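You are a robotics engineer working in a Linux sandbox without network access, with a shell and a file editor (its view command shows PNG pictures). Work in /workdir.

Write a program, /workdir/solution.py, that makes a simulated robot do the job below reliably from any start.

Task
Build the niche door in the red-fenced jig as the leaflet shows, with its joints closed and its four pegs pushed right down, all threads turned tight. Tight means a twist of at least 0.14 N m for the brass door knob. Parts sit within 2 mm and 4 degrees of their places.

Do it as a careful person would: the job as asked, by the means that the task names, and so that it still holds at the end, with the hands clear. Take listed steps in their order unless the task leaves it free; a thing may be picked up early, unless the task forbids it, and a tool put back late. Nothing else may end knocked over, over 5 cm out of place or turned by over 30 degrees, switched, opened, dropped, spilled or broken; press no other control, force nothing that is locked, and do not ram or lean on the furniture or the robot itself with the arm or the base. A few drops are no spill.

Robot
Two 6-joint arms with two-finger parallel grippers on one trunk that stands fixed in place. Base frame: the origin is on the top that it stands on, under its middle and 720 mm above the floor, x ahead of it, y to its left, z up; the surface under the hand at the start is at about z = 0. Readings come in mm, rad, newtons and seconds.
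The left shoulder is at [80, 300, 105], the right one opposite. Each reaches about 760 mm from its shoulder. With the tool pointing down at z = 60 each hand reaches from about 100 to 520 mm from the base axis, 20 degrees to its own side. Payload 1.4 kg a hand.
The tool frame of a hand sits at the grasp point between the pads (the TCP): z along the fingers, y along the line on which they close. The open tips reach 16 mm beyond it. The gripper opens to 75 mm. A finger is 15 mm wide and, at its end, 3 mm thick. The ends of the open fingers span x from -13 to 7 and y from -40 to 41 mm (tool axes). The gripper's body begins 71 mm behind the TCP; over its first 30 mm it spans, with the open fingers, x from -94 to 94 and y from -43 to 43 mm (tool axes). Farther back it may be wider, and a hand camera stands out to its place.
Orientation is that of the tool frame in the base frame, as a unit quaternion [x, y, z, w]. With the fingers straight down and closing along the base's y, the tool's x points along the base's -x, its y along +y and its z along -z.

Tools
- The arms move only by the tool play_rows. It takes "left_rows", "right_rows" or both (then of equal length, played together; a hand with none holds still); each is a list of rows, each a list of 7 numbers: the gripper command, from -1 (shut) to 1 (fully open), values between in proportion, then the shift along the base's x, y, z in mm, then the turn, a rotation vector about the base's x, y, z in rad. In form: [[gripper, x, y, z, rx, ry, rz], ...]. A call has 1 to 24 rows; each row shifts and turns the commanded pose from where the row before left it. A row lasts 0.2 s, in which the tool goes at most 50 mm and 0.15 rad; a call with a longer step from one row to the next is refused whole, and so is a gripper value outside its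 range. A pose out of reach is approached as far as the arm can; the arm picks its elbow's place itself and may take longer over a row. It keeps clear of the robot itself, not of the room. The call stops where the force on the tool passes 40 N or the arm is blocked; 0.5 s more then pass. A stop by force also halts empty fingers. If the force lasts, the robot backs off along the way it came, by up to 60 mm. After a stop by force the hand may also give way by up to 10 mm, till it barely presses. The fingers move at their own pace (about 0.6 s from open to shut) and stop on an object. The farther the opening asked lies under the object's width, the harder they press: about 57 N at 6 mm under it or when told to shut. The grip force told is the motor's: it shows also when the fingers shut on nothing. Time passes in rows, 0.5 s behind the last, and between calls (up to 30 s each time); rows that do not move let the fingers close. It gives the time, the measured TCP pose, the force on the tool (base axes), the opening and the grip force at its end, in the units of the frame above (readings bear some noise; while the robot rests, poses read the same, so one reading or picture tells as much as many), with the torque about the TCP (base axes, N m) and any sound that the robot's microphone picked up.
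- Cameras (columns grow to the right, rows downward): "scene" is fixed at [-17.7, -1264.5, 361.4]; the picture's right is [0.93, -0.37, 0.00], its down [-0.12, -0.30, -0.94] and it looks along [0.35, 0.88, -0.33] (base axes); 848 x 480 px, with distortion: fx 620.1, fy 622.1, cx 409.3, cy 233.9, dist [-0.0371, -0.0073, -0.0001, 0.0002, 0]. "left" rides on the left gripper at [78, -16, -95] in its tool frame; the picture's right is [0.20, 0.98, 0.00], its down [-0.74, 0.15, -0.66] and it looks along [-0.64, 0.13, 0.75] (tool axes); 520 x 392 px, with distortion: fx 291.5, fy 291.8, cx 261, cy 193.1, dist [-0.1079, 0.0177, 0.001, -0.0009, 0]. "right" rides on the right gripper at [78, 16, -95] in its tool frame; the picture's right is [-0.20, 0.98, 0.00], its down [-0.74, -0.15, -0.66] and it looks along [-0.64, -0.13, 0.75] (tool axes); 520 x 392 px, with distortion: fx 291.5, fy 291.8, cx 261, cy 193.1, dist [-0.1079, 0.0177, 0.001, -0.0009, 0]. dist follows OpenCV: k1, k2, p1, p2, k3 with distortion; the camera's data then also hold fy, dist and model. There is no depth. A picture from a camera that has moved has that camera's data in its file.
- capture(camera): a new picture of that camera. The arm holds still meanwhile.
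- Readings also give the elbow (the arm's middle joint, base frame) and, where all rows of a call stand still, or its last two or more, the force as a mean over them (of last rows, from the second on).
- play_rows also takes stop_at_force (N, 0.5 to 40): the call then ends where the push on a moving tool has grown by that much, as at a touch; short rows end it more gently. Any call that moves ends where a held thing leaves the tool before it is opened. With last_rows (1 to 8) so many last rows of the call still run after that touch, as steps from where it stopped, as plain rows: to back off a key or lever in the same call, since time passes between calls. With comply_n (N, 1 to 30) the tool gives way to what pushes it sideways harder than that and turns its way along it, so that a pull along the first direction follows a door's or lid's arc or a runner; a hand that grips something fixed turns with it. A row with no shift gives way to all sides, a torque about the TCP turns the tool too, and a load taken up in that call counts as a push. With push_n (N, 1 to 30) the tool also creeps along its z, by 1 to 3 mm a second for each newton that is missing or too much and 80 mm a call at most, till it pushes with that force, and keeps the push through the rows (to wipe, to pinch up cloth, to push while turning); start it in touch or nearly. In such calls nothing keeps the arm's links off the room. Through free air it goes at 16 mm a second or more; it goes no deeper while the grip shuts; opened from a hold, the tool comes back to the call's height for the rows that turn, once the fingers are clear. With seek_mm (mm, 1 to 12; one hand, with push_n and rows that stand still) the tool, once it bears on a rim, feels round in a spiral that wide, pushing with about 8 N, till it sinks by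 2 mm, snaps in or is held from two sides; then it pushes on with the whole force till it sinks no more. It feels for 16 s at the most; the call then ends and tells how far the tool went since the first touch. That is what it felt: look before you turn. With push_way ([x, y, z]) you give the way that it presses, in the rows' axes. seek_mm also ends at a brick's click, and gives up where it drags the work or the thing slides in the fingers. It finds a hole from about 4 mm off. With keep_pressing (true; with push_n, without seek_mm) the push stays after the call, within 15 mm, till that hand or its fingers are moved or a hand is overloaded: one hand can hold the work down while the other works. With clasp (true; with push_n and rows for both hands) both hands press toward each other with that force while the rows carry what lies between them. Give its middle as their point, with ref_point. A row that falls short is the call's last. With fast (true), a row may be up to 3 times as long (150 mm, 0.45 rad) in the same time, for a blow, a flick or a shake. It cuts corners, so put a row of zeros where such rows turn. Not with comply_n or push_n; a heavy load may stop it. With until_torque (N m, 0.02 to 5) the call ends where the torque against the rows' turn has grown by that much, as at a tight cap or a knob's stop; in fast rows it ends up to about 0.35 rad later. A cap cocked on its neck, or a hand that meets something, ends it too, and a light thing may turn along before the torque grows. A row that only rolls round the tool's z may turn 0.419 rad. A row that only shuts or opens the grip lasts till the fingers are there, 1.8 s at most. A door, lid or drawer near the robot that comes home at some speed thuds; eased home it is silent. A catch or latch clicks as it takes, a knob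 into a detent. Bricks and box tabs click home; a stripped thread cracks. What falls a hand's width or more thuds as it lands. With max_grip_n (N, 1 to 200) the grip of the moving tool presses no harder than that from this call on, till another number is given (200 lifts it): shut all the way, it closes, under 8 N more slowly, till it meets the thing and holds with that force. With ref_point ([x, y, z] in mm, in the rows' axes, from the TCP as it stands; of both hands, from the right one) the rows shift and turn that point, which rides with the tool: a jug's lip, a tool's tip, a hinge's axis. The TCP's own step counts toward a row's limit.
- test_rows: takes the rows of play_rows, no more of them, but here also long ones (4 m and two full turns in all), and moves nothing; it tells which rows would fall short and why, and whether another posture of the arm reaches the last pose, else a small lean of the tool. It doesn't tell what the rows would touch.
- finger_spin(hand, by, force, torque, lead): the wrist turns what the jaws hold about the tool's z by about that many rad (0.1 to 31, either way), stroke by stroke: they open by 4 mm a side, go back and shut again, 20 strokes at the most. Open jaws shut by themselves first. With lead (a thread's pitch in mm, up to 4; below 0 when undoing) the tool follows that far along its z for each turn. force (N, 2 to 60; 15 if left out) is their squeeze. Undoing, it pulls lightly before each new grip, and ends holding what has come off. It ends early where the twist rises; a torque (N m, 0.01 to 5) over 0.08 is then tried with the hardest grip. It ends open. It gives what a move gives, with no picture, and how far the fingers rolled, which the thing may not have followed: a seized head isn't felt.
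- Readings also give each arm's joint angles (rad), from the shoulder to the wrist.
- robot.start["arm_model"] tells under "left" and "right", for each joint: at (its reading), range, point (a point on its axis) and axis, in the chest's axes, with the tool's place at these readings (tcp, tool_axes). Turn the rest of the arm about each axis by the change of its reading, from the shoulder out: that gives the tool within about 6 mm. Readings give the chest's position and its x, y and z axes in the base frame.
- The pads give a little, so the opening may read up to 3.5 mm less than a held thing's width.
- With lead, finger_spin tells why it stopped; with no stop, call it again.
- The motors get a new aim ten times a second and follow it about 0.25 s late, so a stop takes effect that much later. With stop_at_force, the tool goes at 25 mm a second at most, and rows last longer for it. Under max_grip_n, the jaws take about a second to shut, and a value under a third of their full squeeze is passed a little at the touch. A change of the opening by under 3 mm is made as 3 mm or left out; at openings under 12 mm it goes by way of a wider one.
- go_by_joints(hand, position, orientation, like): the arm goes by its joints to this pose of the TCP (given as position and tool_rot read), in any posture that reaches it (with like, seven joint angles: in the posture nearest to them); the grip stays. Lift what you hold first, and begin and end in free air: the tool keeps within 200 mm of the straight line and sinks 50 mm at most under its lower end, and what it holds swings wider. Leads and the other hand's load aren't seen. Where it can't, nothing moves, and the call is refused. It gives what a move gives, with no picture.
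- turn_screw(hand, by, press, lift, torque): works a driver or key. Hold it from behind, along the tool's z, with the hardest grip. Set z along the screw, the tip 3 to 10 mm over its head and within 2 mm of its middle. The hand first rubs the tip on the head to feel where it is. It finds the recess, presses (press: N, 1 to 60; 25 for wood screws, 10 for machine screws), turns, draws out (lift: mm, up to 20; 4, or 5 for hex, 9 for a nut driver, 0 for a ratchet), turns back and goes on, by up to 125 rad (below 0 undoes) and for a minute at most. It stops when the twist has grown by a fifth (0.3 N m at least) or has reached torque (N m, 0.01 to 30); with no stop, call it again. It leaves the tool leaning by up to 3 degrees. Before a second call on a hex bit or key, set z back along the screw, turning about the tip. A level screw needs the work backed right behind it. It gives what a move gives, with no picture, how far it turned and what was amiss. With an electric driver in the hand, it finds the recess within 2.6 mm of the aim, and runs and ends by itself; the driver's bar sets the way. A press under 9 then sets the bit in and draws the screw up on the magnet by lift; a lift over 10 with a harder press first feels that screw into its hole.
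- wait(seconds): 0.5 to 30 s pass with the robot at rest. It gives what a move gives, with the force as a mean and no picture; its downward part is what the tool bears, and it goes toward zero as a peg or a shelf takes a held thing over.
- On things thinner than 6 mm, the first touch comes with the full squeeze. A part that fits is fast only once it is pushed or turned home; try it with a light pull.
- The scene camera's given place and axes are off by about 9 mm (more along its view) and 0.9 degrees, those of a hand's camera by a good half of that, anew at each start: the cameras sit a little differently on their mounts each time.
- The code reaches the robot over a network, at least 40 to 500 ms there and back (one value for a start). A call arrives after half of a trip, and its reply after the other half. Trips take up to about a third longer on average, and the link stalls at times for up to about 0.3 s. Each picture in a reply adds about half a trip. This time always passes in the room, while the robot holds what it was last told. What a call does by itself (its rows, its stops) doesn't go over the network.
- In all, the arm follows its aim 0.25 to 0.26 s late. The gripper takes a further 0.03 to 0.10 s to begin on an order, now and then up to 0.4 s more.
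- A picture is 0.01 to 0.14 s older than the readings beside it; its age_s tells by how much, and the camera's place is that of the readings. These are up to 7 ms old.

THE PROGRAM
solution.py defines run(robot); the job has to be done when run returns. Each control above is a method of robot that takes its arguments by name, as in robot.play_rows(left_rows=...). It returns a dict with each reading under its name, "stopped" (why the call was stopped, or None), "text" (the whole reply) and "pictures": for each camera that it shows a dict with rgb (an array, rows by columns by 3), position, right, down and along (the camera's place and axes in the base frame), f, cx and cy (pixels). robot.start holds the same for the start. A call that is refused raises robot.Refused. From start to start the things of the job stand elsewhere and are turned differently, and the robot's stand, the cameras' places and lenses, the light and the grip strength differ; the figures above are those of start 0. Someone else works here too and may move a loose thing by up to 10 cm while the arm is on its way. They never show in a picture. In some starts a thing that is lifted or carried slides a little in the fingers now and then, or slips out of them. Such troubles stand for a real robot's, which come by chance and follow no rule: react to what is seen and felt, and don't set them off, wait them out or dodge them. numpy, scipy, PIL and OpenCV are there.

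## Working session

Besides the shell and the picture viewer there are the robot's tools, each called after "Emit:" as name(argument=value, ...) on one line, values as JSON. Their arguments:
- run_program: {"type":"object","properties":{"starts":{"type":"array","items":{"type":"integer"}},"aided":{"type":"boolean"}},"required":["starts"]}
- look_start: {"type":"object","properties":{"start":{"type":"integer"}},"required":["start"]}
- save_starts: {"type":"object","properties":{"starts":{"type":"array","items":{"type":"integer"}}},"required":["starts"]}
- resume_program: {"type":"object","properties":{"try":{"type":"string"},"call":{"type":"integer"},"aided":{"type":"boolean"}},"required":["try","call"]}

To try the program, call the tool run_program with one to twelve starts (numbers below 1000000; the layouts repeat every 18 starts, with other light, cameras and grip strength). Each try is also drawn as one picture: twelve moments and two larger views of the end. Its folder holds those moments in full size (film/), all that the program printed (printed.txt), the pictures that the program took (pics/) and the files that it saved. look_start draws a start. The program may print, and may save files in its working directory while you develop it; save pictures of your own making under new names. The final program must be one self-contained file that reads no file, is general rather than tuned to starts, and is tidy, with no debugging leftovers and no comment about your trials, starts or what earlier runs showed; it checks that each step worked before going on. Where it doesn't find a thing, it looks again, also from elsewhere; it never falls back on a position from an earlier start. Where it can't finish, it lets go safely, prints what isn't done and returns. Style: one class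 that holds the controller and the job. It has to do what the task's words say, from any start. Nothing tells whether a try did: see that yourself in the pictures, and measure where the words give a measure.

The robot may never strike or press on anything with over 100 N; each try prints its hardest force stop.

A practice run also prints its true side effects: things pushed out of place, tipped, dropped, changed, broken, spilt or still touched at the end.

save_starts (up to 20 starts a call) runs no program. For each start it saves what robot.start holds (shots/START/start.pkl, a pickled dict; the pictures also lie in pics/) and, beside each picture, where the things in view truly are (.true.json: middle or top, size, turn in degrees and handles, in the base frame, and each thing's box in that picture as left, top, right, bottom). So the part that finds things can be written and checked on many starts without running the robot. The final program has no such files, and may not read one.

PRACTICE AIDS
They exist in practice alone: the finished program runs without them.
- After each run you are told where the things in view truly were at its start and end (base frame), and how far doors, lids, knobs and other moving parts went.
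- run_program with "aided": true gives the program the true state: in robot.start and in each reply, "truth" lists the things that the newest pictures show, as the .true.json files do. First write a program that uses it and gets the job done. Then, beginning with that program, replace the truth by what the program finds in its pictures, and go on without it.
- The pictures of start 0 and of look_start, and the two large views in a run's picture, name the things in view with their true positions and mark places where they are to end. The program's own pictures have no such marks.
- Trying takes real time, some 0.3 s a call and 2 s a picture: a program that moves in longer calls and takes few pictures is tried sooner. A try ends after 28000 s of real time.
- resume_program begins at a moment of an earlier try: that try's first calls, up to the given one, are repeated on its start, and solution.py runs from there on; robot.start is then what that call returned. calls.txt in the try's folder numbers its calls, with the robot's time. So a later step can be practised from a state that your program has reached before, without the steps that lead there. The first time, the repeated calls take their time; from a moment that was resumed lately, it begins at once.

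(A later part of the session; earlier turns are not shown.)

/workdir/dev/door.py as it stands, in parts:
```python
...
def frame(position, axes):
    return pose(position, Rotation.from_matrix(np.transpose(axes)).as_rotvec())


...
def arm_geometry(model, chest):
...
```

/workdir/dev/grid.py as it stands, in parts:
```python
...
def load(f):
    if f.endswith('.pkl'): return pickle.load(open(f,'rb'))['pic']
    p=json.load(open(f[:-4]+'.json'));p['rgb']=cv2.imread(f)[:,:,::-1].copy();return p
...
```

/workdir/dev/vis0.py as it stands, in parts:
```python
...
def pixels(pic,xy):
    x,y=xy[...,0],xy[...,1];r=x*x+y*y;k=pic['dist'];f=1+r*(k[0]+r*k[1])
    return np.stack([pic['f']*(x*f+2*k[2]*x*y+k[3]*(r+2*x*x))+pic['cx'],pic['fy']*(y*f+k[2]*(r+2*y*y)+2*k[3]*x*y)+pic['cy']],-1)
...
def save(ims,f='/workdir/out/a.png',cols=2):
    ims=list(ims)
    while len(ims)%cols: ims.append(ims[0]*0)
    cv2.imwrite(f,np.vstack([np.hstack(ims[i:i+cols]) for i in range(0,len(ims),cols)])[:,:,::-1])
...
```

View /workdir/start0/pics/000_scene.png

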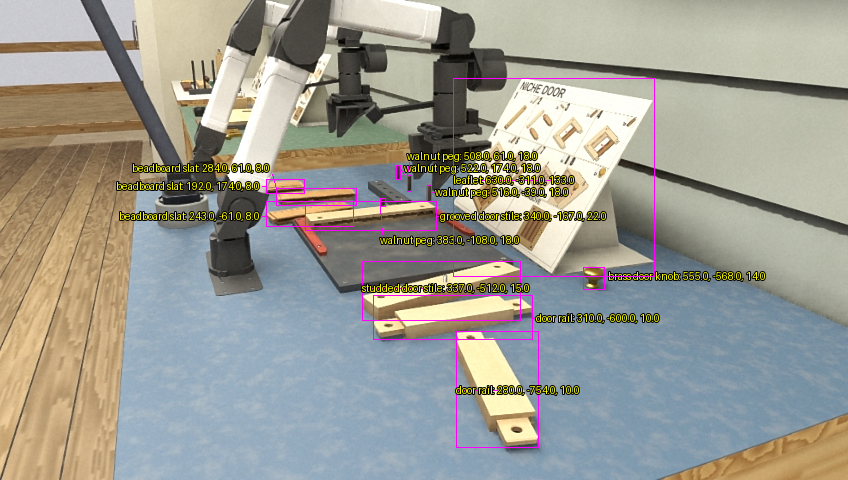

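```bash
cd /workdir; cat dev/list.py; python dev/list.py; ls runs runs/005_start9 | head -40; cat dev/kin.py
```

```text
import json,pickle,numpy as np
for s in range(18):
    d=pickle.load(open(f'shots/{s}/start.pkl','rb'))
    t={}
    for c in ('scene','left','right'):
        for th in json.load(open(f'shots/{s}/pics/000_{c}.true.json'))['things']:
            t[(th['name'],tuple(th['centre']))]=th
    print('START',s,'scene',d['scene']['position'] if 'scene' in d else d['pictures']['scene']['position'], d['left_position'],d['right_position'],d['chest position'])
    for k in sorted(t):
        th=t[k]; print('   ',th['name'],th['centre'],th['size'],th['yaw'],th['foot_top_z'])
START 0 scene [  -17.7 -1264.5   361.4] [396.2, 296.8, 116.8] [397.2, -296.9, 123.6] [-0.1, 0.0, 104.9]
    beadboard slat [192.0, 174.0, 8.0] [55.0, 171.0, 16.0] 88.0 [0.0, 16.0]
    beadboard slat [243.0, -61.0, 8.0] [55.0, 171.0, 16.0] -82.0 [0.0, 16.0]
    beadboard slat [284.0, 61.0, 8.0] [55.0, 171.0, 16.0] -94.0 [0.0, 16.0]
    brass door knob [555.0, -568.0, 14.0] [30.0, 30.0, 28.0] -93.0 [0.0, 28.0]
    door rail [280.0, -754.0, 10.0] [214.0, 45.0, 19.0] -103.0 [0.0, 19.0]
    door rail [310.0, -600.0, 10.0] [214.0, 45.0, 19.0] -2.0 [0.0, 19.0]
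    grooved door stile [340.0, -167.0, 22.0] [45.0, 250.0, 19.0] -90.0 [12.0, 31.0]
    leaflet [630.0, -311.0, 133.0] [420.0, 193.0, 265.0] -94.0 [0.0, 265.0]
    studded door stile [337.0, -512.0, 15.0] [45.0, 250.0, 30.0] -79.0 [0.0, 30.0]
    walnut peg [383.0, -108.0, 18.0] [10.0, 10.0, 36.0] -110.0 [0.0, 36.0]
    walnut peg [508.0, 61.0, 18.0] [10.0, 10.0, 36.0] -119.0 [0.0, 36.0]
    walnut peg [516.0, -39.0, 18.0] [10.0, 10.0, 36.0] 147.0 [0.0, 36.0]
    walnut peg [522.0, 174.0, 18.0] [10.0, 10.0, 36.0] -54.0 [0.0, 36.0]
START 1 scene [ -147.9 -1205.6   386.8] [396.1, 296.9, 113.9] [397.9, -296.9, 120.8] [-0.1, 0.1, 104.9]
    beadboard slat [203.0, -74.0, 8.0] [55.0, 171.0, 16.0] 89.0 [0.0, 16.0]
    beadboard slat [206.0, 8.0, 8.0] [55.0, 171.0, 16.0] -83.0 [0.0, 16.0]
    beadboard slat [329.0, 160.0, 8.0] [55.0, 171.0, 16.0] 6.0 [0.0, 16.0]
    brass door knob [457.0, -536.0, 14.0] [30.0, 30.0, 28.0] 179.0 [0.0, 28.0]
    door rail [238.0, -805.0, 10.0] [214.0, 45.0, 19.0] 177.0 [0.0, 19.0]
    door rail [341.0, -691.0, 10.0] [214.0, 45.0, 19.0] -25.0 [0.0, 19.0]
    grooved door stile [340.0, -167.0, 22.0] [45.0, 250.0, 19.0] -90.0 [12.0, 31.0]
    leaflet [617.0, -303.0, 133.0] [420.0, 193.0, 265.0] -86.0 [0.0, 265.0]
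    studded door stile [228.0, -526.0, 15.0] [45.0, 250.0, 30.0] -88.0 [0.0, 30.0]
    walnut peg [384.0, -14.0, 18.0] [10.0, 10.0, 36.0] -79.0 [0.0, 36.0]
    walnut peg [495.0, -24.0, 18.0] [10.0, 10.0, 36.0] -19.0 [0.0, 36.0]
    walnut peg [502.0, 151.0, 18.0] [10.0, 10.0, 36.0] -124.0 [0.0, 36.0]
    walnut peg [543.0, 18.0, 18.0] [10.0, 10.0, 36.0] -115.0 [0.0, 36.0]
START 2 scene [-352.5 1353.5  384.9] [257.8, 596.2, 104.5] [398.9, -299.3, 126.7] [0.3, 0.0, 105.0]
    beadboard slat [191.0, 435.0, 8.0] [55.0, 171.0, 16.0] -105.0 [0.0, 16.0]
    beadboard slat [241.0, 635.0, 8.0] [55.0, 171.0, 16.0] 47.0 [0.0, 16.0]
    beadboard slat [311.0, 326.0, 8.0] [55.0, 171.0, 16.0] -82.0 [0.0, 16.0]
    brass door knob [516.0, -228.0, 14.0] [30.0, 30.0, 28.0] -48.0 [0.0, 28.0]
    door rail [343.0, -370.0, 10.0] [214.0, 45.0, 19.0] 30.0 [0.0, 19.0]
    door rail [344.0, -229.0, 10.0] [214.0, 45.0, 19.0] 6.0 [0.0, 19.0]
    grooved door stile [340.0, 233.0, 22.0] [45.0, 250.0, 19.0] -90.0 [12.0, 31.0]
    leaflet [621.0, 66.0, 133.0] [420.0, 193.0, 265.0] -102.0 [0.0, 265.0]
    studded door stile [240.0, -141.0, 15.0] [45.0, 250.0, 30.0] -86.0 [0.0, 30.0]
    walnut peg [470.0, 443.0, 18.0] [10.0, 10.0, 36.0] 76.0 [0.0, 36.0]
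    walnut peg [489.0, 517.0, 18.0] [10.0, 10.0, 36.0] -22.0 [0.0, 36.0]
    walnut peg [515.0, 317.0, 18.0] [10.0, 10.0, 36.0] 107.0 [0.0, 36.0]
    walnut peg [579.0, 314.0, 18.0] [10.0, 10.0, 36.0] 32.0 [0.0, 36.0]
START 3 scene [  80.6 -109.5 1181.2] [395.4, 297.4, 115.0] [189.1, -626.9, 120.1] [-0.0, 0.0, 105.0]
    beadboard slat [212.0, 207.0, 8.0] [55.0, 171.0, 16.0] 137.0 [0.0, 16.0]
    beadboard slat [237.0, 65.0, 8.0] [55.0, 171.0, 16.0] -95.0 [0.0, 16.0]
    beadboard slat [436.0, 256.0, 8.0] [55.0, 171.0, 16.0] 103.0 [0.0, 16.0]
    brass door knob [407.0, -649.0, 14.0] [30.0, 30.0, 28.0] -68.0 [0.0, 28.0]
    door rail [224.0, -613.0, 10.0] [214.0, 45.0, 19.0] -4.0 [0.0, 19.0]
    door rail [354.0, -502.0, 10.0] [214.0, 45.0, 19.0] -2.0 [0.0, 19.0]
    grooved door stile [340.0, -67.0, 22.0] [45.0, 250.0, 19.0] -90.0 [12.0, 31.0]
    studded door stile [276.0, -418.0, 15.0] [45.0, 250.0, 30.0] -93.0 [0.0, 30.0]
    walnut peg [379.0, 152.0, 18.0] [10.0, 10.0, 36.0] -87.0 [0.0, 36.0]
    walnut peg [411.0, 107.0, 18.0] [10.0, 10.0, 36.0] -24.0 [0.0, 36.0]
    walnut peg [465.0, 179.0, 18.0] [10.0, 10.0, 36.0] 77.0 [0.0, 36.0]
    walnut peg [512.0, 51.0, 18.0] [10.0, 10.0, 36.0] 135.0 [0.0, 36.0]
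START 4 scene [ -797.5 -1217.6   684.3] [205.7, 520.4, 113.9] [397.8, -297.3, 120.9] [-0.1, -0.2, 105.0]
    beadboard slat [171.0, 584.0, 8.0] [55.0, 171.0, 16.0] -39.0 [0.0, 16.0]
    beadboard slat [262.0, 339.0, 8.0] [55.0, 171.0, 16.0] -102.0 [0.0, 16.0]
    beadboard slat [272.0, 437.0, 8.0] [55.0, 171.0, 16.0] -90.0 [0.0, 16.0]
    brass door knob [597.0, -220.0, 14.0] [30.0, 30.0, 28.0] 16.0 [0.0, 28.0]
    door rail [271.0, -377.0, 10.0] [214.0, 45.0, 19.0] -44.0 [0.0, 19.0]
    door rail [290.0, -199.0, 10.0] [214.0, 45.0, 19.0] -1.0 [0.0, 19.0]
    grooved door stile [340.0, 233.0, 22.0] [45.0, 250.0, 19.0] -90.0 [12.0, 31.0]
    studded door stile [306.0, -113.0, 15.0] [45.0, 250.0, 30.0] -94.0 [0.0, 30.0]
    walnut peg [393.0, 553.0, 18.0] [10.0, 10.0, 36.0] -126.0 [0.0, 36.0]
    walnut peg [400.0, 414.0, 18.0] [10.0, 10.0, 36.0] -87.0 [0.0, 36.0]
    walnut peg [484.0, 303.0, 18.0] [10.0, 10.0, 36.0] -44.0 [0.0, 36.0]
    walnut peg [586.0, 384.0, 18.0] [10.0, 10.0, 36.0] 30.0 [0.0, 36.0]
START 5 scene [-556.9 -832.8  578.9] [201.0, 522.0, 111.2] [397.9, -297.2, 118.5] [-0.2, -0.0, 104.9]
    beadboard slat [147.0, 488.0, 8.0] [55.0, 171.0, 16.0] -32.0 [0.0, 16.0]
    beadboard slat [333.0, 365.0, 8.0] [55.0, 171.0, 16.0] -79.0 [0.0, 16.0]
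    beadboard slat [412.0, 564.0, 8.0] [55.0, 171.0, 16.0] 68.0 [0.0, 16.0]
    brass door knob [269.0, -359.0, 14.0] [30.0, 30.0, 28.0] 128.0 [0.0, 28.0]
    door rail [287.0, -178.0, 10.0] [214.0, 45.0, 19.0] -8.0 [0.0, 19.0]
    door rail [393.0, -263.0, 10.0] [214.0, 45.0, 19.0] 0.0 [0.0, 19.0]
    grooved door stile [340.0, 233.0, 22.0] [45.0, 250.0, 19.0] -90.0 [12.0, 31.0]
    leaflet [610.0, 16.0, 133.0] [420.0, 193.0, 265.0] -88.0 [0.0, 265.0]
    studded door stile [296.0, -95.0, 15.0] [45.0, 250.0, 30.0] -91.0 [0.0, 30.0]
    walnut peg [281.0, 432.0, 18.0] [10.0, 10.0, 36.0] 106.0 [0.0, 36.0]
    walnut peg [492.0, 297.0, 18.0] [10.0, 10.0, 36.0] 55.0 [0.0, 36.0]
    walnut peg [500.0, 360.0, 18.0] [10.0, 10.0, 36.0] 80.0 [0.0, 36.0]
    walnut peg [592.0, 327.0, 18.0] [10.0, 10.0, 36.0] -59.0 [0.0, 36.0]
START 6 scene [-359.9  848.3  407.7] [396.6, 296.8, 113.5] [398.0, -296.7, 120.4] [-0.1, 0.0, 105.1]
    beadboard slat [255.0, 529.0, 8.0] [55.0, 171.0, 16.0] 20.0 [0.0, 16.0]
    beadboard slat [279.0, 308.0, 8.0] [55.0, 171.0, 16.0] -112.0 [0.0, 16.0]
    beadboard slat [439.0, 553.0, 8.0] [55.0, 171.0, 16.0] -165.0 [0.0, 16.0]
    brass door knob [385.0, -240.0, 14.0] [30.0, 30.0, 28.0] -127.0 [0.0, 28.0]
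    door rail [237.0, -245.0, 10.0] [214.0, 45.0, 19.0] 2.0 [0.0, 19.0]
    door rail [322.0, -412.0, 10.0] [214.0, 45.0, 19.0] 111.0 [0.0, 19.0]
    grooved door stile [340.0, 183.0, 22.0] [45.0, 250.0, 19.0] -90.0 [12.0, 31.0]
    leaflet [630.0, 184.0, 133.0] [420.0, 193.0, 265.0] -94.0 [0.0, 265.0]
    studded door stile [450.0, -155.0, 15.0] [45.0, 250.0, 30.0] -89.0 [0.0, 30.0]
    walnut peg [395.0, 243.0, 18.0] [10.0, 10.0, 36.0] -17.0 [0.0, 36.0]
    walnut peg [440.0, 345.0, 24.0] [10.0, 10.0, 36.0] -90.0 [6.0, 42.0]
    walnut peg [489.0, 349.0, 18.0] [10.0, 10.0, 36.0] -150.0 [0.0, 36.0]
    walnut peg [492.0, 391.0, 18.0] [10.0, 10.0, 36.0] 131.0 [0.0, 36.0]
START 7 scene [-566.9 1463.4  906.3] [222.5, 506.0, 118.5] [398.1, -296.7, 120.5] [0.0, -0.0, 104.9]
    beadboard slat [127.0, 574.0, 8.0] [55.0, 171.0, 16.0] 78.0 [0.0, 16.0]
    beadboard slat [228.0, 438.0, 8.0] [55.0, 171.0, 16.0] -75.0 [0.0, 16.0]
    beadboard slat [284.0, 334.0, 8.0] [55.0, 171.0, 16.0] -87.0 [0.0, 16.0]
    brass door knob [524.0, -327.0, 14.0] [30.0, 30.0, 28.0] 21.0 [0.0, 28.0]
    door rail [322.0, -394.0, 10.0] [214.0, 45.0, 19.0] 81.0 [0.0, 19.0]
    door rail [341.0, -182.0, 10.0] [214.0, 45.0, 19.0] -7.0 [0.0, 19.0]
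    grooved door stile [340.0, 233.0, 22.0] [45.0, 250.0, 19.0] -90.0 [12.0, 31.0]
    studded door stile [392.0, -106.0, 15.0] [45.0, 250.0, 30.0] -89.0 [0.0, 30.0]
    walnut peg [464.0, 454.0, 18.0] [10.0, 10.0, 36.0] -101.0 [0.0, 36.0]
    walnut peg [511.0, 298.0, 18.0] [10.0, 10.0, 36.0] 66.0 [0.0, 36.0]
    walnut peg [587.0, 360.0, 18.0] [10.0, 10.0, 36.0] -64.0 [0.0, 36.0]
START 8 scene [-662.5 -753.1  454.9] [193.2, 526.3, 121.7] [395.9, -296.9, 122.9] [-0.0, 0.0, 105.0]
    beadboard slat [237.0, 336.0, 8.0] [55.0, 171.0, 16.0] -102.0 [0.0, 16.0]
    beadboard slat [329.0, 597.0, 8.0] [55.0, 171.0, 16.0] -101.0 [0.0, 16.0]
    beadboard slat [331.0, 488.0, 8.0] [55.0, 171.0, 16.0] -76.0 [0.0, 16.0]
    brass door knob [461.0, -163.0, 14.0] [30.0, 30.0, 28.0] -19.0 [0.0, 28.0]
    door rail [232.0, -314.0, 10.0] [214.0, 45.0, 19.0] -177.0 [0.0, 19.0]
    door rail [535.0, -303.0, 10.0] [214.0, 45.0, 19.0] -33.0 [0.0, 19.0]
    grooved door stile [340.0, 233.0, 22.0] [45.0, 250.0, 19.0] -90.0 [12.0, 31.0]
    leaflet [588.0, 91.0, 133.0] [420.0, 193.0, 265.0] -91.0 [0.0, 265.0]
    studded door stile [284.0, -138.0, 15.0] [45.0, 250.0, 30.0] -101.0 [0.0, 30.0]
    walnut peg [402.0, 307.0, 18.0] [10.0, 10.0, 36.0] -71.0 [0.0, 36.0]
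    walnut peg [464.0, 411.0, 18.0] [10.0, 10.0, 36.0] -175.0 [0.0, 36.0]
    walnut peg [530.0, 412.0, 18.0] [10.0, 10.0, 36.0] -61.0 [0.0, 36.0]
    walnut peg [563.0, 498.0, 18.0] [10.0, 10.0, 36.0] 139.0 [0.0, 36.0]
START 9 scene [-169.1  984.1  499.4] [397.8, 296.9, 101.9] [397.9, -297.1, 120.3] [0.1, -0.3, 105.0]
    beadboard slat [254.0, 328.0, 8.0] [55.0, 171.0, 16.0] -91.0 [0.0, 16.0]
    beadboard slat [273.0, 413.0, 8.0] [55.0, 171.0, 16.0] -81.0 [0.0, 16.0]
    beadboard slat [315.0, 600.0, 8.0] [55.0, 171.0, 16.0] 52.0 [0.0, 16.0]
    brass door knob [367.0, -353.0, 14.0] [30.0, 30.0, 28.0] -111.0 [0.0, 28.0]
    door rail [236.0, -248.0, 10.0] [214.0, 45.0, 19.0] 9.0 [0.0, 19.0]
    door rail [567.0, -257.0, 10.0] [214.0, 45.0, 19.0] 80.0 [0.0, 19.0]
    grooved door stile [340.0, 233.0, 22.0] [45.0, 250.0, 19.0] -90.0 [12.0, 31.0]
    leaflet [610.0, 119.0, 133.0] [420.0, 193.0, 265.0] -91.0 [0.0, 265.0]
    studded door stile [356.0, -128.0, 15.0] [45.0, 250.0, 30.0] -94.0 [0.0, 30.0]
    walnut peg [294.0, 499.0, 18.0] [10.0, 10.0, 36.0] -31.0 [0.0, 36.0]
    walnut peg [411.0, 335.0, 18.0] [10.0, 10.0, 36.0] -30.0 [0.0, 36.0]
    walnut peg [421.0, 293.0, 18.0] [10.0, 10.0, 36.0] -137.0 [0.0, 36.0]
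    walnut peg [508.0, 364.0, 18.0] [10.0, 10.0, 36.0] -159.0 [0.0, 36.0]
START 10 scene [-791.7  576.8  567.3] [397.3, 296.9, 113.7] [398.0, -297.1, 120.2] [0.1, 0.0, 105.1]
    beadboard slat [297.0, 339.0, 8.0] [55.0, 171.0, 16.0] 179.0 [0.0, 16.0]
    beadboard slat [298.0, 55.0, 8.0] [55.0, 171.0, 16.0] -103.0 [0.0, 16.0]
    beadboard slat [395.0, 266.0, 8.0] [55.0, 171.0, 16.0] 178.0 [0.0, 16.0]
    door rail [251.0, -503.0, 10.0] [214.0, 45.0, 19.0] -26.0 [0.0, 19.0]
    door rail [334.0, -682.0, 10.0] [214.0, 45.0, 19.0] -137.0 [0.0, 19.0]
    grooved door stile [340.0, -67.0, 22.0] [45.0, 250.0, 19.0] -90.0 [12.0, 31.0]
    leaflet [625.0, -216.0, 133.0] [420.0, 193.0, 265.0] -79.0 [0.0, 265.0]
    studded door stile [274.0, -395.0, 15.0] [45.0, 250.0, 30.0] -90.0 [0.0, 30.0]
    walnut peg [358.0, 125.0, 18.0] [10.0, 10.0, 36.0] -41.0 [0.0, 36.0]
    walnut peg [416.0, 106.0, 18.0] [10.0, 10.0, 36.0] 26.0 [0.0, 36.0]
    walnut peg [428.0, -7.0, 18.0] [10.0, 10.0, 36.0] 46.0 [0.0, 36.0]
    walnut peg [537.0, 51.0, 18.0] [10.0, 10.0, 36.0] -45.0 [0.0, 36.0]
START 11 scene [-197.1  983.   430.8] [397.4, 297.1, 111.7] [398.0, -297.0, 119.3] [-0.1, -0.1, 105.0]
    beadboard slat [229.0, 332.0, 8.0] [55.0, 171.0, 16.0] 79.0 [0.0, 16.0]
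    beadboard slat [242.0, 455.0, 8.0] [55.0, 171.0, 16.0] -71.0 [0.0, 16.0]
    beadboard slat [344.0, 629.0, 8.0] [55.0, 171.0, 16.0] 67.0 [0.0, 16.0]
    brass door knob [552.0, -342.0, 14.0] [30.0, 30.0, 28.0] -52.0 [0.0, 28.0]
    door rail [300.0, -235.0, 10.0] [214.0, 45.0, 19.0] 37.0 [0.0, 19.0]
    door rail [387.0, -411.0, 10.0] [214.0, 45.0, 19.0] -170.0 [0.0, 19.0]
    grooved door stile [340.0, 233.0, 22.0] [45.0, 250.0, 19.0] -90.0 [12.0, 31.0]
    leaflet [665.0, 175.0, 133.0] [420.0, 193.0, 265.0] -89.0 [0.0, 265.0]
    studded door stile [433.0, -79.0, 15.0] [45.0, 250.0, 30.0] 91.0 [0.0, 30.0]
    walnut peg [389.0, 431.0, 18.0] [10.0, 10.0, 36.0] 103.0 [0.0, 36.0]
    walnut peg [464.0, 325.0, 18.0] [10.0, 10.0, 36.0] 57.0 [0.0, 36.0]
    walnut peg [502.0, 287.0, 18.0] [10.0, 10.0, 36.0] -167.0 [0.0, 36.0]
    walnut peg [566.0, 481.0, 18.0] [10.0, 10.0, 36.0] 63.0 [0.0, 36.0]
START 12 scene [-314.8 -550.9  542.6] [394.8, 296.8, 115.4] [396.4, -297.1, 122.2] [-0.1, -0.1, 105.1]
    beadboard slat [210.0, 520.0, 8.0] [55.0, 171.0, 16.0] 80.0 [0.0, 16.0]
    beadboard slat [217.0, 336.0, 8.0] [55.0, 171.0, 16.0] -103.0 [0.0, 16.0]
    beadboard slat [318.0, 431.0, 8.0] [55.0, 171.0, 16.0] -90.0 [0.0, 16.0]
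    brass door knob [391.0, -321.0, 14.0] [30.0, 30.0, 28.0] 81.0 [0.0, 28.0]
    door rail [215.0, -264.0, 10.0] [214.0, 45.0, 19.0] -41.0 [0.0, 19.0]
    door rail [546.0, -277.0, 10.0] [214.0, 45.0, 19.0] 89.0 [0.0, 19.0]
    grooved door stile [340.0, 233.0, 22.0] [45.0, 250.0, 19.0] -90.0 [12.0, 31.0]
    leaflet [608.0, 181.0, 133.0] [420.0, 193.0, 265.0] -92.0 [0.0, 265.0]
    studded door stile [355.0, -90.0, 15.0] [45.0, 250.0, 30.0] 89.0 [0.0, 30.0]
    walnut peg [406.0, 540.0, 18.0] [10.0, 10.0, 36.0] -155.0 [0.0, 36.0]
    walnut peg [414.0, 350.0, 18.0] [10.0, 10.0, 36.0] -102.0 [0.0, 36.0]
    walnut peg [469.0, 431.0, 18.0] [10.0, 10.0, 36.0] 139.0 [0.0, 36.0]
    walnut peg [475.0, 360.0, 18.0] [10.0, 10.0, 36.0] -141.0 [0.0, 36.0]
START 13 scene [ 247.  1125.3  395.9] [198.1, 524.5, 113.4] [398.4, -297.1, 120.6] [0.1, 0.1, 105.0]
    beadboard slat [227.0, 346.0, 8.0] [55.0, 171.0, 16.0] -87.0 [0.0, 16.0]
    beadboard slat [303.0, 594.0, 8.0] [55.0, 171.0, 16.0] 135.0 [0.0, 16.0]
    beadboard slat [323.0, 462.0, 8.0] [55.0, 171.0, 16.0] -92.0 [0.0, 16.0]
    brass door knob [409.0, -205.0, 14.0] [30.0, 30.0, 28.0] 53.0 [0.0, 28.0]
    door rail [223.0, -203.0, 10.0] [214.0, 45.0, 19.0] 0.0 [0.0, 19.0]
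    door rail [366.0, -357.0, 10.0] [214.0, 45.0, 19.0] 152.0 [0.0, 19.0]
    grooved door stile [340.0, 233.0, 22.0] [45.0, 250.0, 19.0] -90.0 [12.0, 31.0]
    studded door stile [242.0, -95.0, 15.0] [45.0, 250.0, 30.0] -103.0 [0.0, 30.0]
    walnut peg [467.0, 394.0, 18.0] [10.0, 10.0, 36.0] 151.0 [0.0, 36.0]
    walnut peg [479.0, 427.0, 18.0] [10.0, 10.0, 36.0] 40.0 [0.0, 36.0]
    walnut peg [503.0, 393.0, 18.0] [10.0, 10.0, 36.0] -73.0 [0.0, 36.0]
    walnut peg [558.0, 500.0, 18.0] [10.0, 10.0, 36.0] 119.0 [0.0, 36.0]
START 14 scene [ -685.  -1549.7   866.1] [396.5, 296.7, 113.9] [167.7, -537.7, 120.8] [0.2, -0.1, 105.0]
    beadboard slat [223.0, 228.0, 8.0] [55.0, 171.0, 16.0] 81.0 [0.0, 16.0]
    beadboard slat [288.0, 52.0, 8.0] [55.0, 171.0, 16.0] -93.0 [0.0, 16.0]
    beadboard slat [530.0, 160.0, 8.0] [55.0, 171.0, 16.0] -177.0 [0.0, 16.0]
    brass door knob [506.0, -512.0, 14.0] [30.0, 30.0, 28.0] -107.0 [0.0, 28.0]
    door rail [149.0, -655.0, 10.0] [214.0, 45.0, 19.0] 9.0 [0.0, 19.0]
    door rail [296.0, -534.0, 10.0] [214.0, 45.0, 19.0] -6.0 [0.0, 19.0]
    grooved door stile [340.0, -67.0, 22.0] [45.0, 250.0, 19.0] -90.0 [12.0, 31.0]
    studded door stile [592.0, -640.0, 15.0] [45.0, 250.0, 30.0] -58.0 [0.0, 30.0]
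    walnut peg [373.0, -1.0, 18.0] [10.0, 10.0, 36.0] -12.0 [0.0, 36.0]
    walnut peg [440.0, 135.0, 24.0] [10.0, 10.0, 36.0] -90.0 [6.0, 42.0]
    walnut peg [440.0, 175.0, 24.0] [10.0, 10.0, 36.0] -90.0 [6.0, 42.0]
    walnut peg [494.0, 9.0, 18.0] [10.0, 10.0, 36.0] 78.0 [0.0, 36.0]
START 15 scene [ -322.9 -1090.6   485.6] [199.4, 523.6, 116.5] [398.3, -296.7, 120.0] [-0.0, -0.1, 105.1]
    beadboard slat [226.0, 342.0, 8.0] [55.0, 171.0, 16.0] -104.0 [0.0, 16.0]
    beadboard slat [295.0, 440.0, 8.0] [55.0, 171.0, 16.0] -89.0 [0.0, 16.0]
    beadboard slat [371.0, 599.0, 8.0] [55.0, 171.0, 16.0] -32.0 [0.0, 16.0]
    brass door knob [479.0, -221.0, 14.0] [30.0, 30.0, 28.0] 19.0 [0.0, 28.0]
    door rail [200.0, -181.0, 10.0] [214.0, 45.0, 19.0] -2.0 [0.0, 19.0]
    door rail [327.0, -341.0, 10.0] [214.0, 45.0, 19.0] 85.0 [0.0, 19.0]
    grooved door stile [340.0, 233.0, 22.0] [45.0, 250.0, 19.0] -90.0 [12.0, 31.0]
    leaflet [624.0, 53.0, 133.0] [420.0, 193.0, 265.0] -101.0 [0.0, 265.0]
    studded door stile [308.0, -86.0, 15.0] [45.0, 250.0, 30.0] -87.0 [0.0, 30.0]
    walnut peg [344.0, 305.0, 18.0] [10.0, 10.0, 36.0] -89.0 [0.0, 36.0]
    walnut peg [374.0, 324.0, 18.0] [10.0, 10.0, 36.0] -58.0 [0.0, 36.0]
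    walnut peg [498.0, 548.0, 18.0] [10.0, 10.0, 36.0] -107.0 [0.0, 36.0]
START 16 scene [-505.4 1119.6  398.8] [223.8, 613.4, 111.7] [397.6, -297.5, 120.1] [0.1, -0.1, 105.0]
    beadboard slat [272.0, 492.0, 8.0] [55.0, 171.0, 16.0] -167.0 [0.0, 16.0]
    beadboard slat [300.0, 346.0, 8.0] [55.0, 171.0, 16.0] -83.0 [0.0, 16.0]
    beadboard slat [508.0, 497.0, 8.0] [55.0, 171.0, 16.0] 173.0 [0.0, 16.0]
    brass door knob [517.0, 25.0, 14.0] [30.0, 30.0, 28.0] -15.0 [0.0, 28.0]
    door rail [358.0, -152.0, 10.0] [214.0, 45.0, 19.0] 10.0 [0.0, 19.0]
    door rail [360.0, -397.0, 10.0] [214.0, 45.0, 19.0] 177.0 [0.0, 19.0]
    grooved door stile [340.0, 233.0, 22.0] [45.0, 250.0, 19.0] -90.0 [12.0, 31.0]
    studded door stile [543.0, -224.0, 15.0] [45.0, 250.0, 30.0] 161.0 [0.0, 30.0]
    walnut peg [387.0, 427.0, 18.0] [10.0, 10.0, 36.0] 7.0 [0.0, 36.0]
    walnut peg [411.0, 400.0, 18.0] [10.0, 10.0, 36.0] 26.0 [0.0, 36.0]
    walnut peg [440.0, 475.0, 24.0] [10.0, 10.0, 36.0] -90.0 [6.0, 42.0]
    walnut peg [499.0, 303.0, 18.0] [10.0, 10.0, 36.0] 44.0 [0.0, 36.0]
START 17 scene [ -161.9 -1190.    449.6] [398.5, 296.8, 114.9] [398.3, -296.7, 120.9] [0.1, -0.0, 105.3]
    beadboard slat [199.0, -74.0, 8.0] [55.0, 171.0, 16.0] -76.0 [0.0, 16.0]
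    beadboard slat [261.0, 37.0, 8.0] [55.0, 171.0, 16.0] 90.0 [0.0, 16.0]
    beadboard slat [273.0, 160.0, 8.0] [55.0, 171.0, 16.0] 122.0 [0.0, 16.0]
    brass door knob [507.0, -429.0, 14.0] [30.0, 30.0, 28.0] 47.0 [0.0, 28.0]
    door rail [267.0, -588.0, 10.0] [214.0, 45.0, 19.0] -3.0 [0.0, 19.0]
    door rail [375.0, -773.0, 10.0] [214.0, 45.0, 19.0] -80.0 [0.0, 19.0]
    grooved door stile [340.0, -167.0, 22.0] [45.0, 250.0, 19.0] -90.0 [12.0, 31.0]
    leaflet [650.0, -234.0, 133.0] [420.0, 193.0, 265.0] -90.0 [0.0, 265.0]
    studded door stile [337.0, -498.0, 15.0] [45.0, 250.0, 30.0] -96.0 [0.0, 30.0]
    walnut peg [313.0, -68.0, 18.0] [10.0, 10.0, 36.0] 69.0 [0.0, 36.0]
    walnut peg [358.0, -56.0, 18.0] [10.0, 10.0, 36.0] 17.0 [0.0, 36.0]
    walnut peg [378.0, -5.0, 18.0] [10.0, 10.0, 36.0] 108.0 [0.0, 36.0]
    walnut peg [484.0, 88.0, 5.0] [10.0, 10.0, 36.0] -87.0 [-2.0, 11.0]
runs:
002_start1
003_start0
004_start0
004_start2
004_start3
004_start6
005_start9

runs/005_start9:
c000.pkl
c001.pkl
c002.pkl
c003.pkl
c004.pkl
c005.pkl
c006.pkl
c007.pkl
c008.pkl
c009.pkl
c010.pkl
c011.pkl
c012.pkl
c013.pkl
c014.pkl
c015.pkl
c016.pkl
c017.pkl
c018.pkl
c019.pkl
c020.pkl
c021.pkl
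c022.pkl
c023.pkl
c024.pkl
c025.pkl
c026.pkl
c027.pkl
c028.pkl
c029.pkl
import numpy as np, pickle
from scipy.spatial.transform import Rotation as Rot
class Kin:
    def __init__(s,m,chest=(0,0,105.)):
        s.idx=[0,1,3,4,5,6]
        s.at=np.array(m['at'])[s.idx]; s.rng=np.array(m['range'])[s.idx]
        s.pt=np.array(m['point'])[s.idx]+chest; s.ax=np.array(m['axis'])[s.idx]
        s.ax/=np.linalg.norm(s.ax,axis=1)[:,None]
        s.tcp=np.array(m['tcp'])+chest; s.R=Rot.from_matrix(np.array(m['tool_axes']).T).as_matrix()
    def fk(s,q):
        R=np.eye(3);t=np.zeros(3);P=[];A=[]
        for i in range(6):
            P.append(R@s.pt[i]+t);A.append(R@s.ax[i])
            r=Rot.from_rotvec(s.ax[i]*(q[i]-s.at[i])).as_matrix()
            t=R@(s.pt[i]-r@s.pt[i])+t;R=R@r
        return R@s.tcp+t,R@s.R,np.array(P),np.array(A)
    def ik(s,p,R,q=None):
        q=np.array(s.at if q is None else q,float)
        for it in range(80):
            pp,RR,P,A=s.fk(q)
            e=np.r_[p-pp,200*Rot.from_matrix(R@RR.T).as_rotvec()]
            if np.abs(e).max()<.01:break
            J=np.vstack([np.cross(A,pp-P).T,200*A.T])
            d=np.linalg.solve(J.T@J+25*np.eye(6),J.T@e)
            q+=d*min(1,.3/np.abs(d).max())
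        return q,np.abs(e).max()
DOWN=np.diag([-1.,1,-1])
def tool(yaw=0,pitch=0,roll=0):
    # pitch>0: fingers point outward (forward)
    return Rot.from_euler('z',yaw,degrees=True).as_matrix()@Rot.from_euler('y',-pitch,degrees=True).as_matrix()@Rot.from_euler('x',roll,degrees=True).as_matrix()@DOWN
if __name__=='__main__':
    d=pickle.load(open('/workdir/shots/0/start.pkl','rb'))
    k=Kin(d['arm_model']['right'])
    np.set_printoptions(precision=2,suppress=True,linewidth=150)
    for z in (20,60,120,200,250,300):
        for x in (150,200,250,300,350,400,450,500,550,600,650):
            ok=[]
            for pitch in range(-60,91,5):
                q,e=k.ik(np.array([x,-300,z]),tool(0,pitch))
                if e<.1 and (q>=k.rng[:,0]).all() and (q<=k.rng[:,1]).all(): ok.append(pitch)
            print(z,x,(min(ok),max(ok)) if ok else None,end=' | ')
        print()
```

```bash
cd /workdir/dev; python kerr.py 2>&1 | grep -v "mode [01]" | grep -A1 -E "start|mode 2" | cut -c1-230; python - <<'E'
import pickle,numpy as np
from door import *
np.set_printoptions(precision=3,suppress=True,linewidth=170)
d=pickle.load(open('/workdir/shots/0/start.pkl','rb'))
a=arm_geometry(d['arm_model']['left'],frame(d['chest position'],d['chest axes']))
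print(a.at,a.limits.T,a.zero,a.signs,a.points,sep='\n')
V,X=pickle.load(open('fing.pkl','rb'));print(V); print(np.mean([v for k,v in X.items() if k[1]=='left'],0),np.mean([v for k,v in X.items() if k[1]=='right'],0))
E
```

```text
start 0 right 9 model vs reading [0.28 0.5  0.37]
  raw mean [-0.67  2.78  0.39  1.33 -2.91  1.49] std [1.58 1.3  2.13 0.54 0.42 0.18]
--
  mode 2 std [0.3  0.4  0.22 0.1  0.08 0.14] max [0.79 0.73 0.48 0.17 0.15 0.29] 
     dq [-0.36 -0.83  0.03 -2.75 -1.12 -1.79] mount [ 1.26  0.39  0.49  0.26 -0.28 -0.1 ] flex [-0.    1.21  1.08  9.74  1.98 -0.  ] base [-9.74 -0.3  -0.13 -0.62 -0.39 -0.02]
start 2 left 24 model vs reading [0.57 0.53 0.44]
  raw mean [ 0.85  8.92 -2.9   1.54  2.78  0.8 ] std [1.98 4.01 1.62 0.68 0.54 0.15]
--
  mode 2 std [0.27 0.49 0.26 0.1  0.1  0.15] max [0.59 0.99 0.67 0.24 0.22 0.3 ] 
     dq [ 0.01 -0.53  0.95  2.73 -0.1   0.83] mount [ 1.08 -0.34 -0.09 -0.24 -0.07  0.04] flex [ 0.    1.    1.01 14.66  4.29 -0.  ] base [17.21  2.4  -2.73  0.03 -1.07  0.02]
start 3 right 27 model vs reading [0.44 0.39 0.54]
  raw mean [ 0.66 -1.46 -2.69 -1.17  0.29  2.98] std [2.28 1.41 0.94 0.49 0.39 0.13]
--
  mode 2 std [0.4  0.62 0.33 0.1  0.16 0.13] max [0.84 1.23 0.8  0.25 0.38 0.22] 
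     dq [-0.23 -0.51  0.68  0.75 -0.15 -3.23] mount [ 1.04  0.23 -0.39  0.21 -0.05 -0.09] flex [-0.    0.85 -0.23 11.68  5.44 -0.  ] base [ 5.79  3.71 -2.92 -0.85 -1.12 -0.02]
start 6 left 28 model vs reading [0.53 0.4  0.56]
  raw mean [-1.29  0.07 -1.9  -0.2  -1.05  1.29] std [1.29 1.32 0.62 0.29 0.27 0.15]
--
  mode 2 std [0.4  0.43 0.3  0.11 0.1  0.14] max [0.92 1.   0.75 0.34 0.19 0.26] 
     dq [ 0.12 -0.76  0.42 -0.89  0.18  1.46] mount [ 1.14 -0.45  0.19 -0.27  0.13  0.03] flex [ 0.    1.03  0.4  10.86  7.17 -0.  ] base [-1.1   1.42 -2.32  0.1  -0.64 -0.03]
[0.007 0.452 1.307 1.411 1.567 0.007]
[[-2.583 -1.536  0.035 -1.536  0.035 -2.059]
 [ 3.019  2.059  3.054  1.536  3.107  2.059]]
[-0.007  0.452  1.068  1.651 -0.003  0.007]
[-1.  1.  1.  1.  1.  1.]
[[ 59.9 300.   64. ]
 [ 79.9 299.8 104.9]
 [195.1 299.1 342.5]
 [447.  297.4 355.5]
 [484.4 297.1 280.4]
 [443.9 297.3 246.3]]
[[  5.28    1.681  15.79 ]
 [  6.258   6.613 -15.401]
 [  7.169  20.147 -49.877]
 [  1.954  27.184 -56.992]
 [ -8.852  -0.313  11.759]
 [-45.196   0.557 -36.319]
 [  1.054   0.006  14.674]]
[-1.515 -0.834 -1.096 -0.01   0.041 -0.415] [ 0.101 -0.862 -2.489 -0.641 -0.158  0.443]
```

```bash
cd /workdir/dev; python - <<'E'
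from vis0 import *
import glob
obs=pickle.load(open('partobs.pkl','rb'))
print([(i,o.k) for i,o in enumerate(obs)])
ims=[]
for k in (0,1,3,4):
    L=[o for o in obs if o.k==k]
    for o in (L[1],L[len(L)//2],L[-2]):
        _,R,p=o.bodies[0];C=(p+[0,0,12]-o.o)@o.R;u,v=pixels(o.pic,C[:2]/C[2])
        if k<3: im=cv2.resize(cv2.getRectSubPix(o.pic['rgb'],(400,260),(float(u),float(v))),(520,338),interpolation=cv2.INTER_CUBIC)
        else: im=cv2.resize(cv2.getRectSubPix(o.pic['rgb'],(160,104),(float(u),float(v))),(520,338),interpolation=cv2.INTER_CUBIC)
        ims.append(im[::-1,::-1])
save(ims,cols=3)
E
```

```text
[(0, 0), (1, 0), (2, 0), (3, 0), (4, 0), (5, 0), (6, 0), (7, 1), (8, 1), (9, 1), (10, 1), (11, 1), (12, 1), (13, 1), (14, 4), (15, 4), (16, 4), (17, 4), (18, 4), (19, 4), (20, 4), (21, 2), (22, 2), (23, 2), (24, 2), (25, 2), (26, 2), (27, 2), (28, 3), (29, 3), (30, 3), (31, 3), (32, 3), (33, 3)]
```

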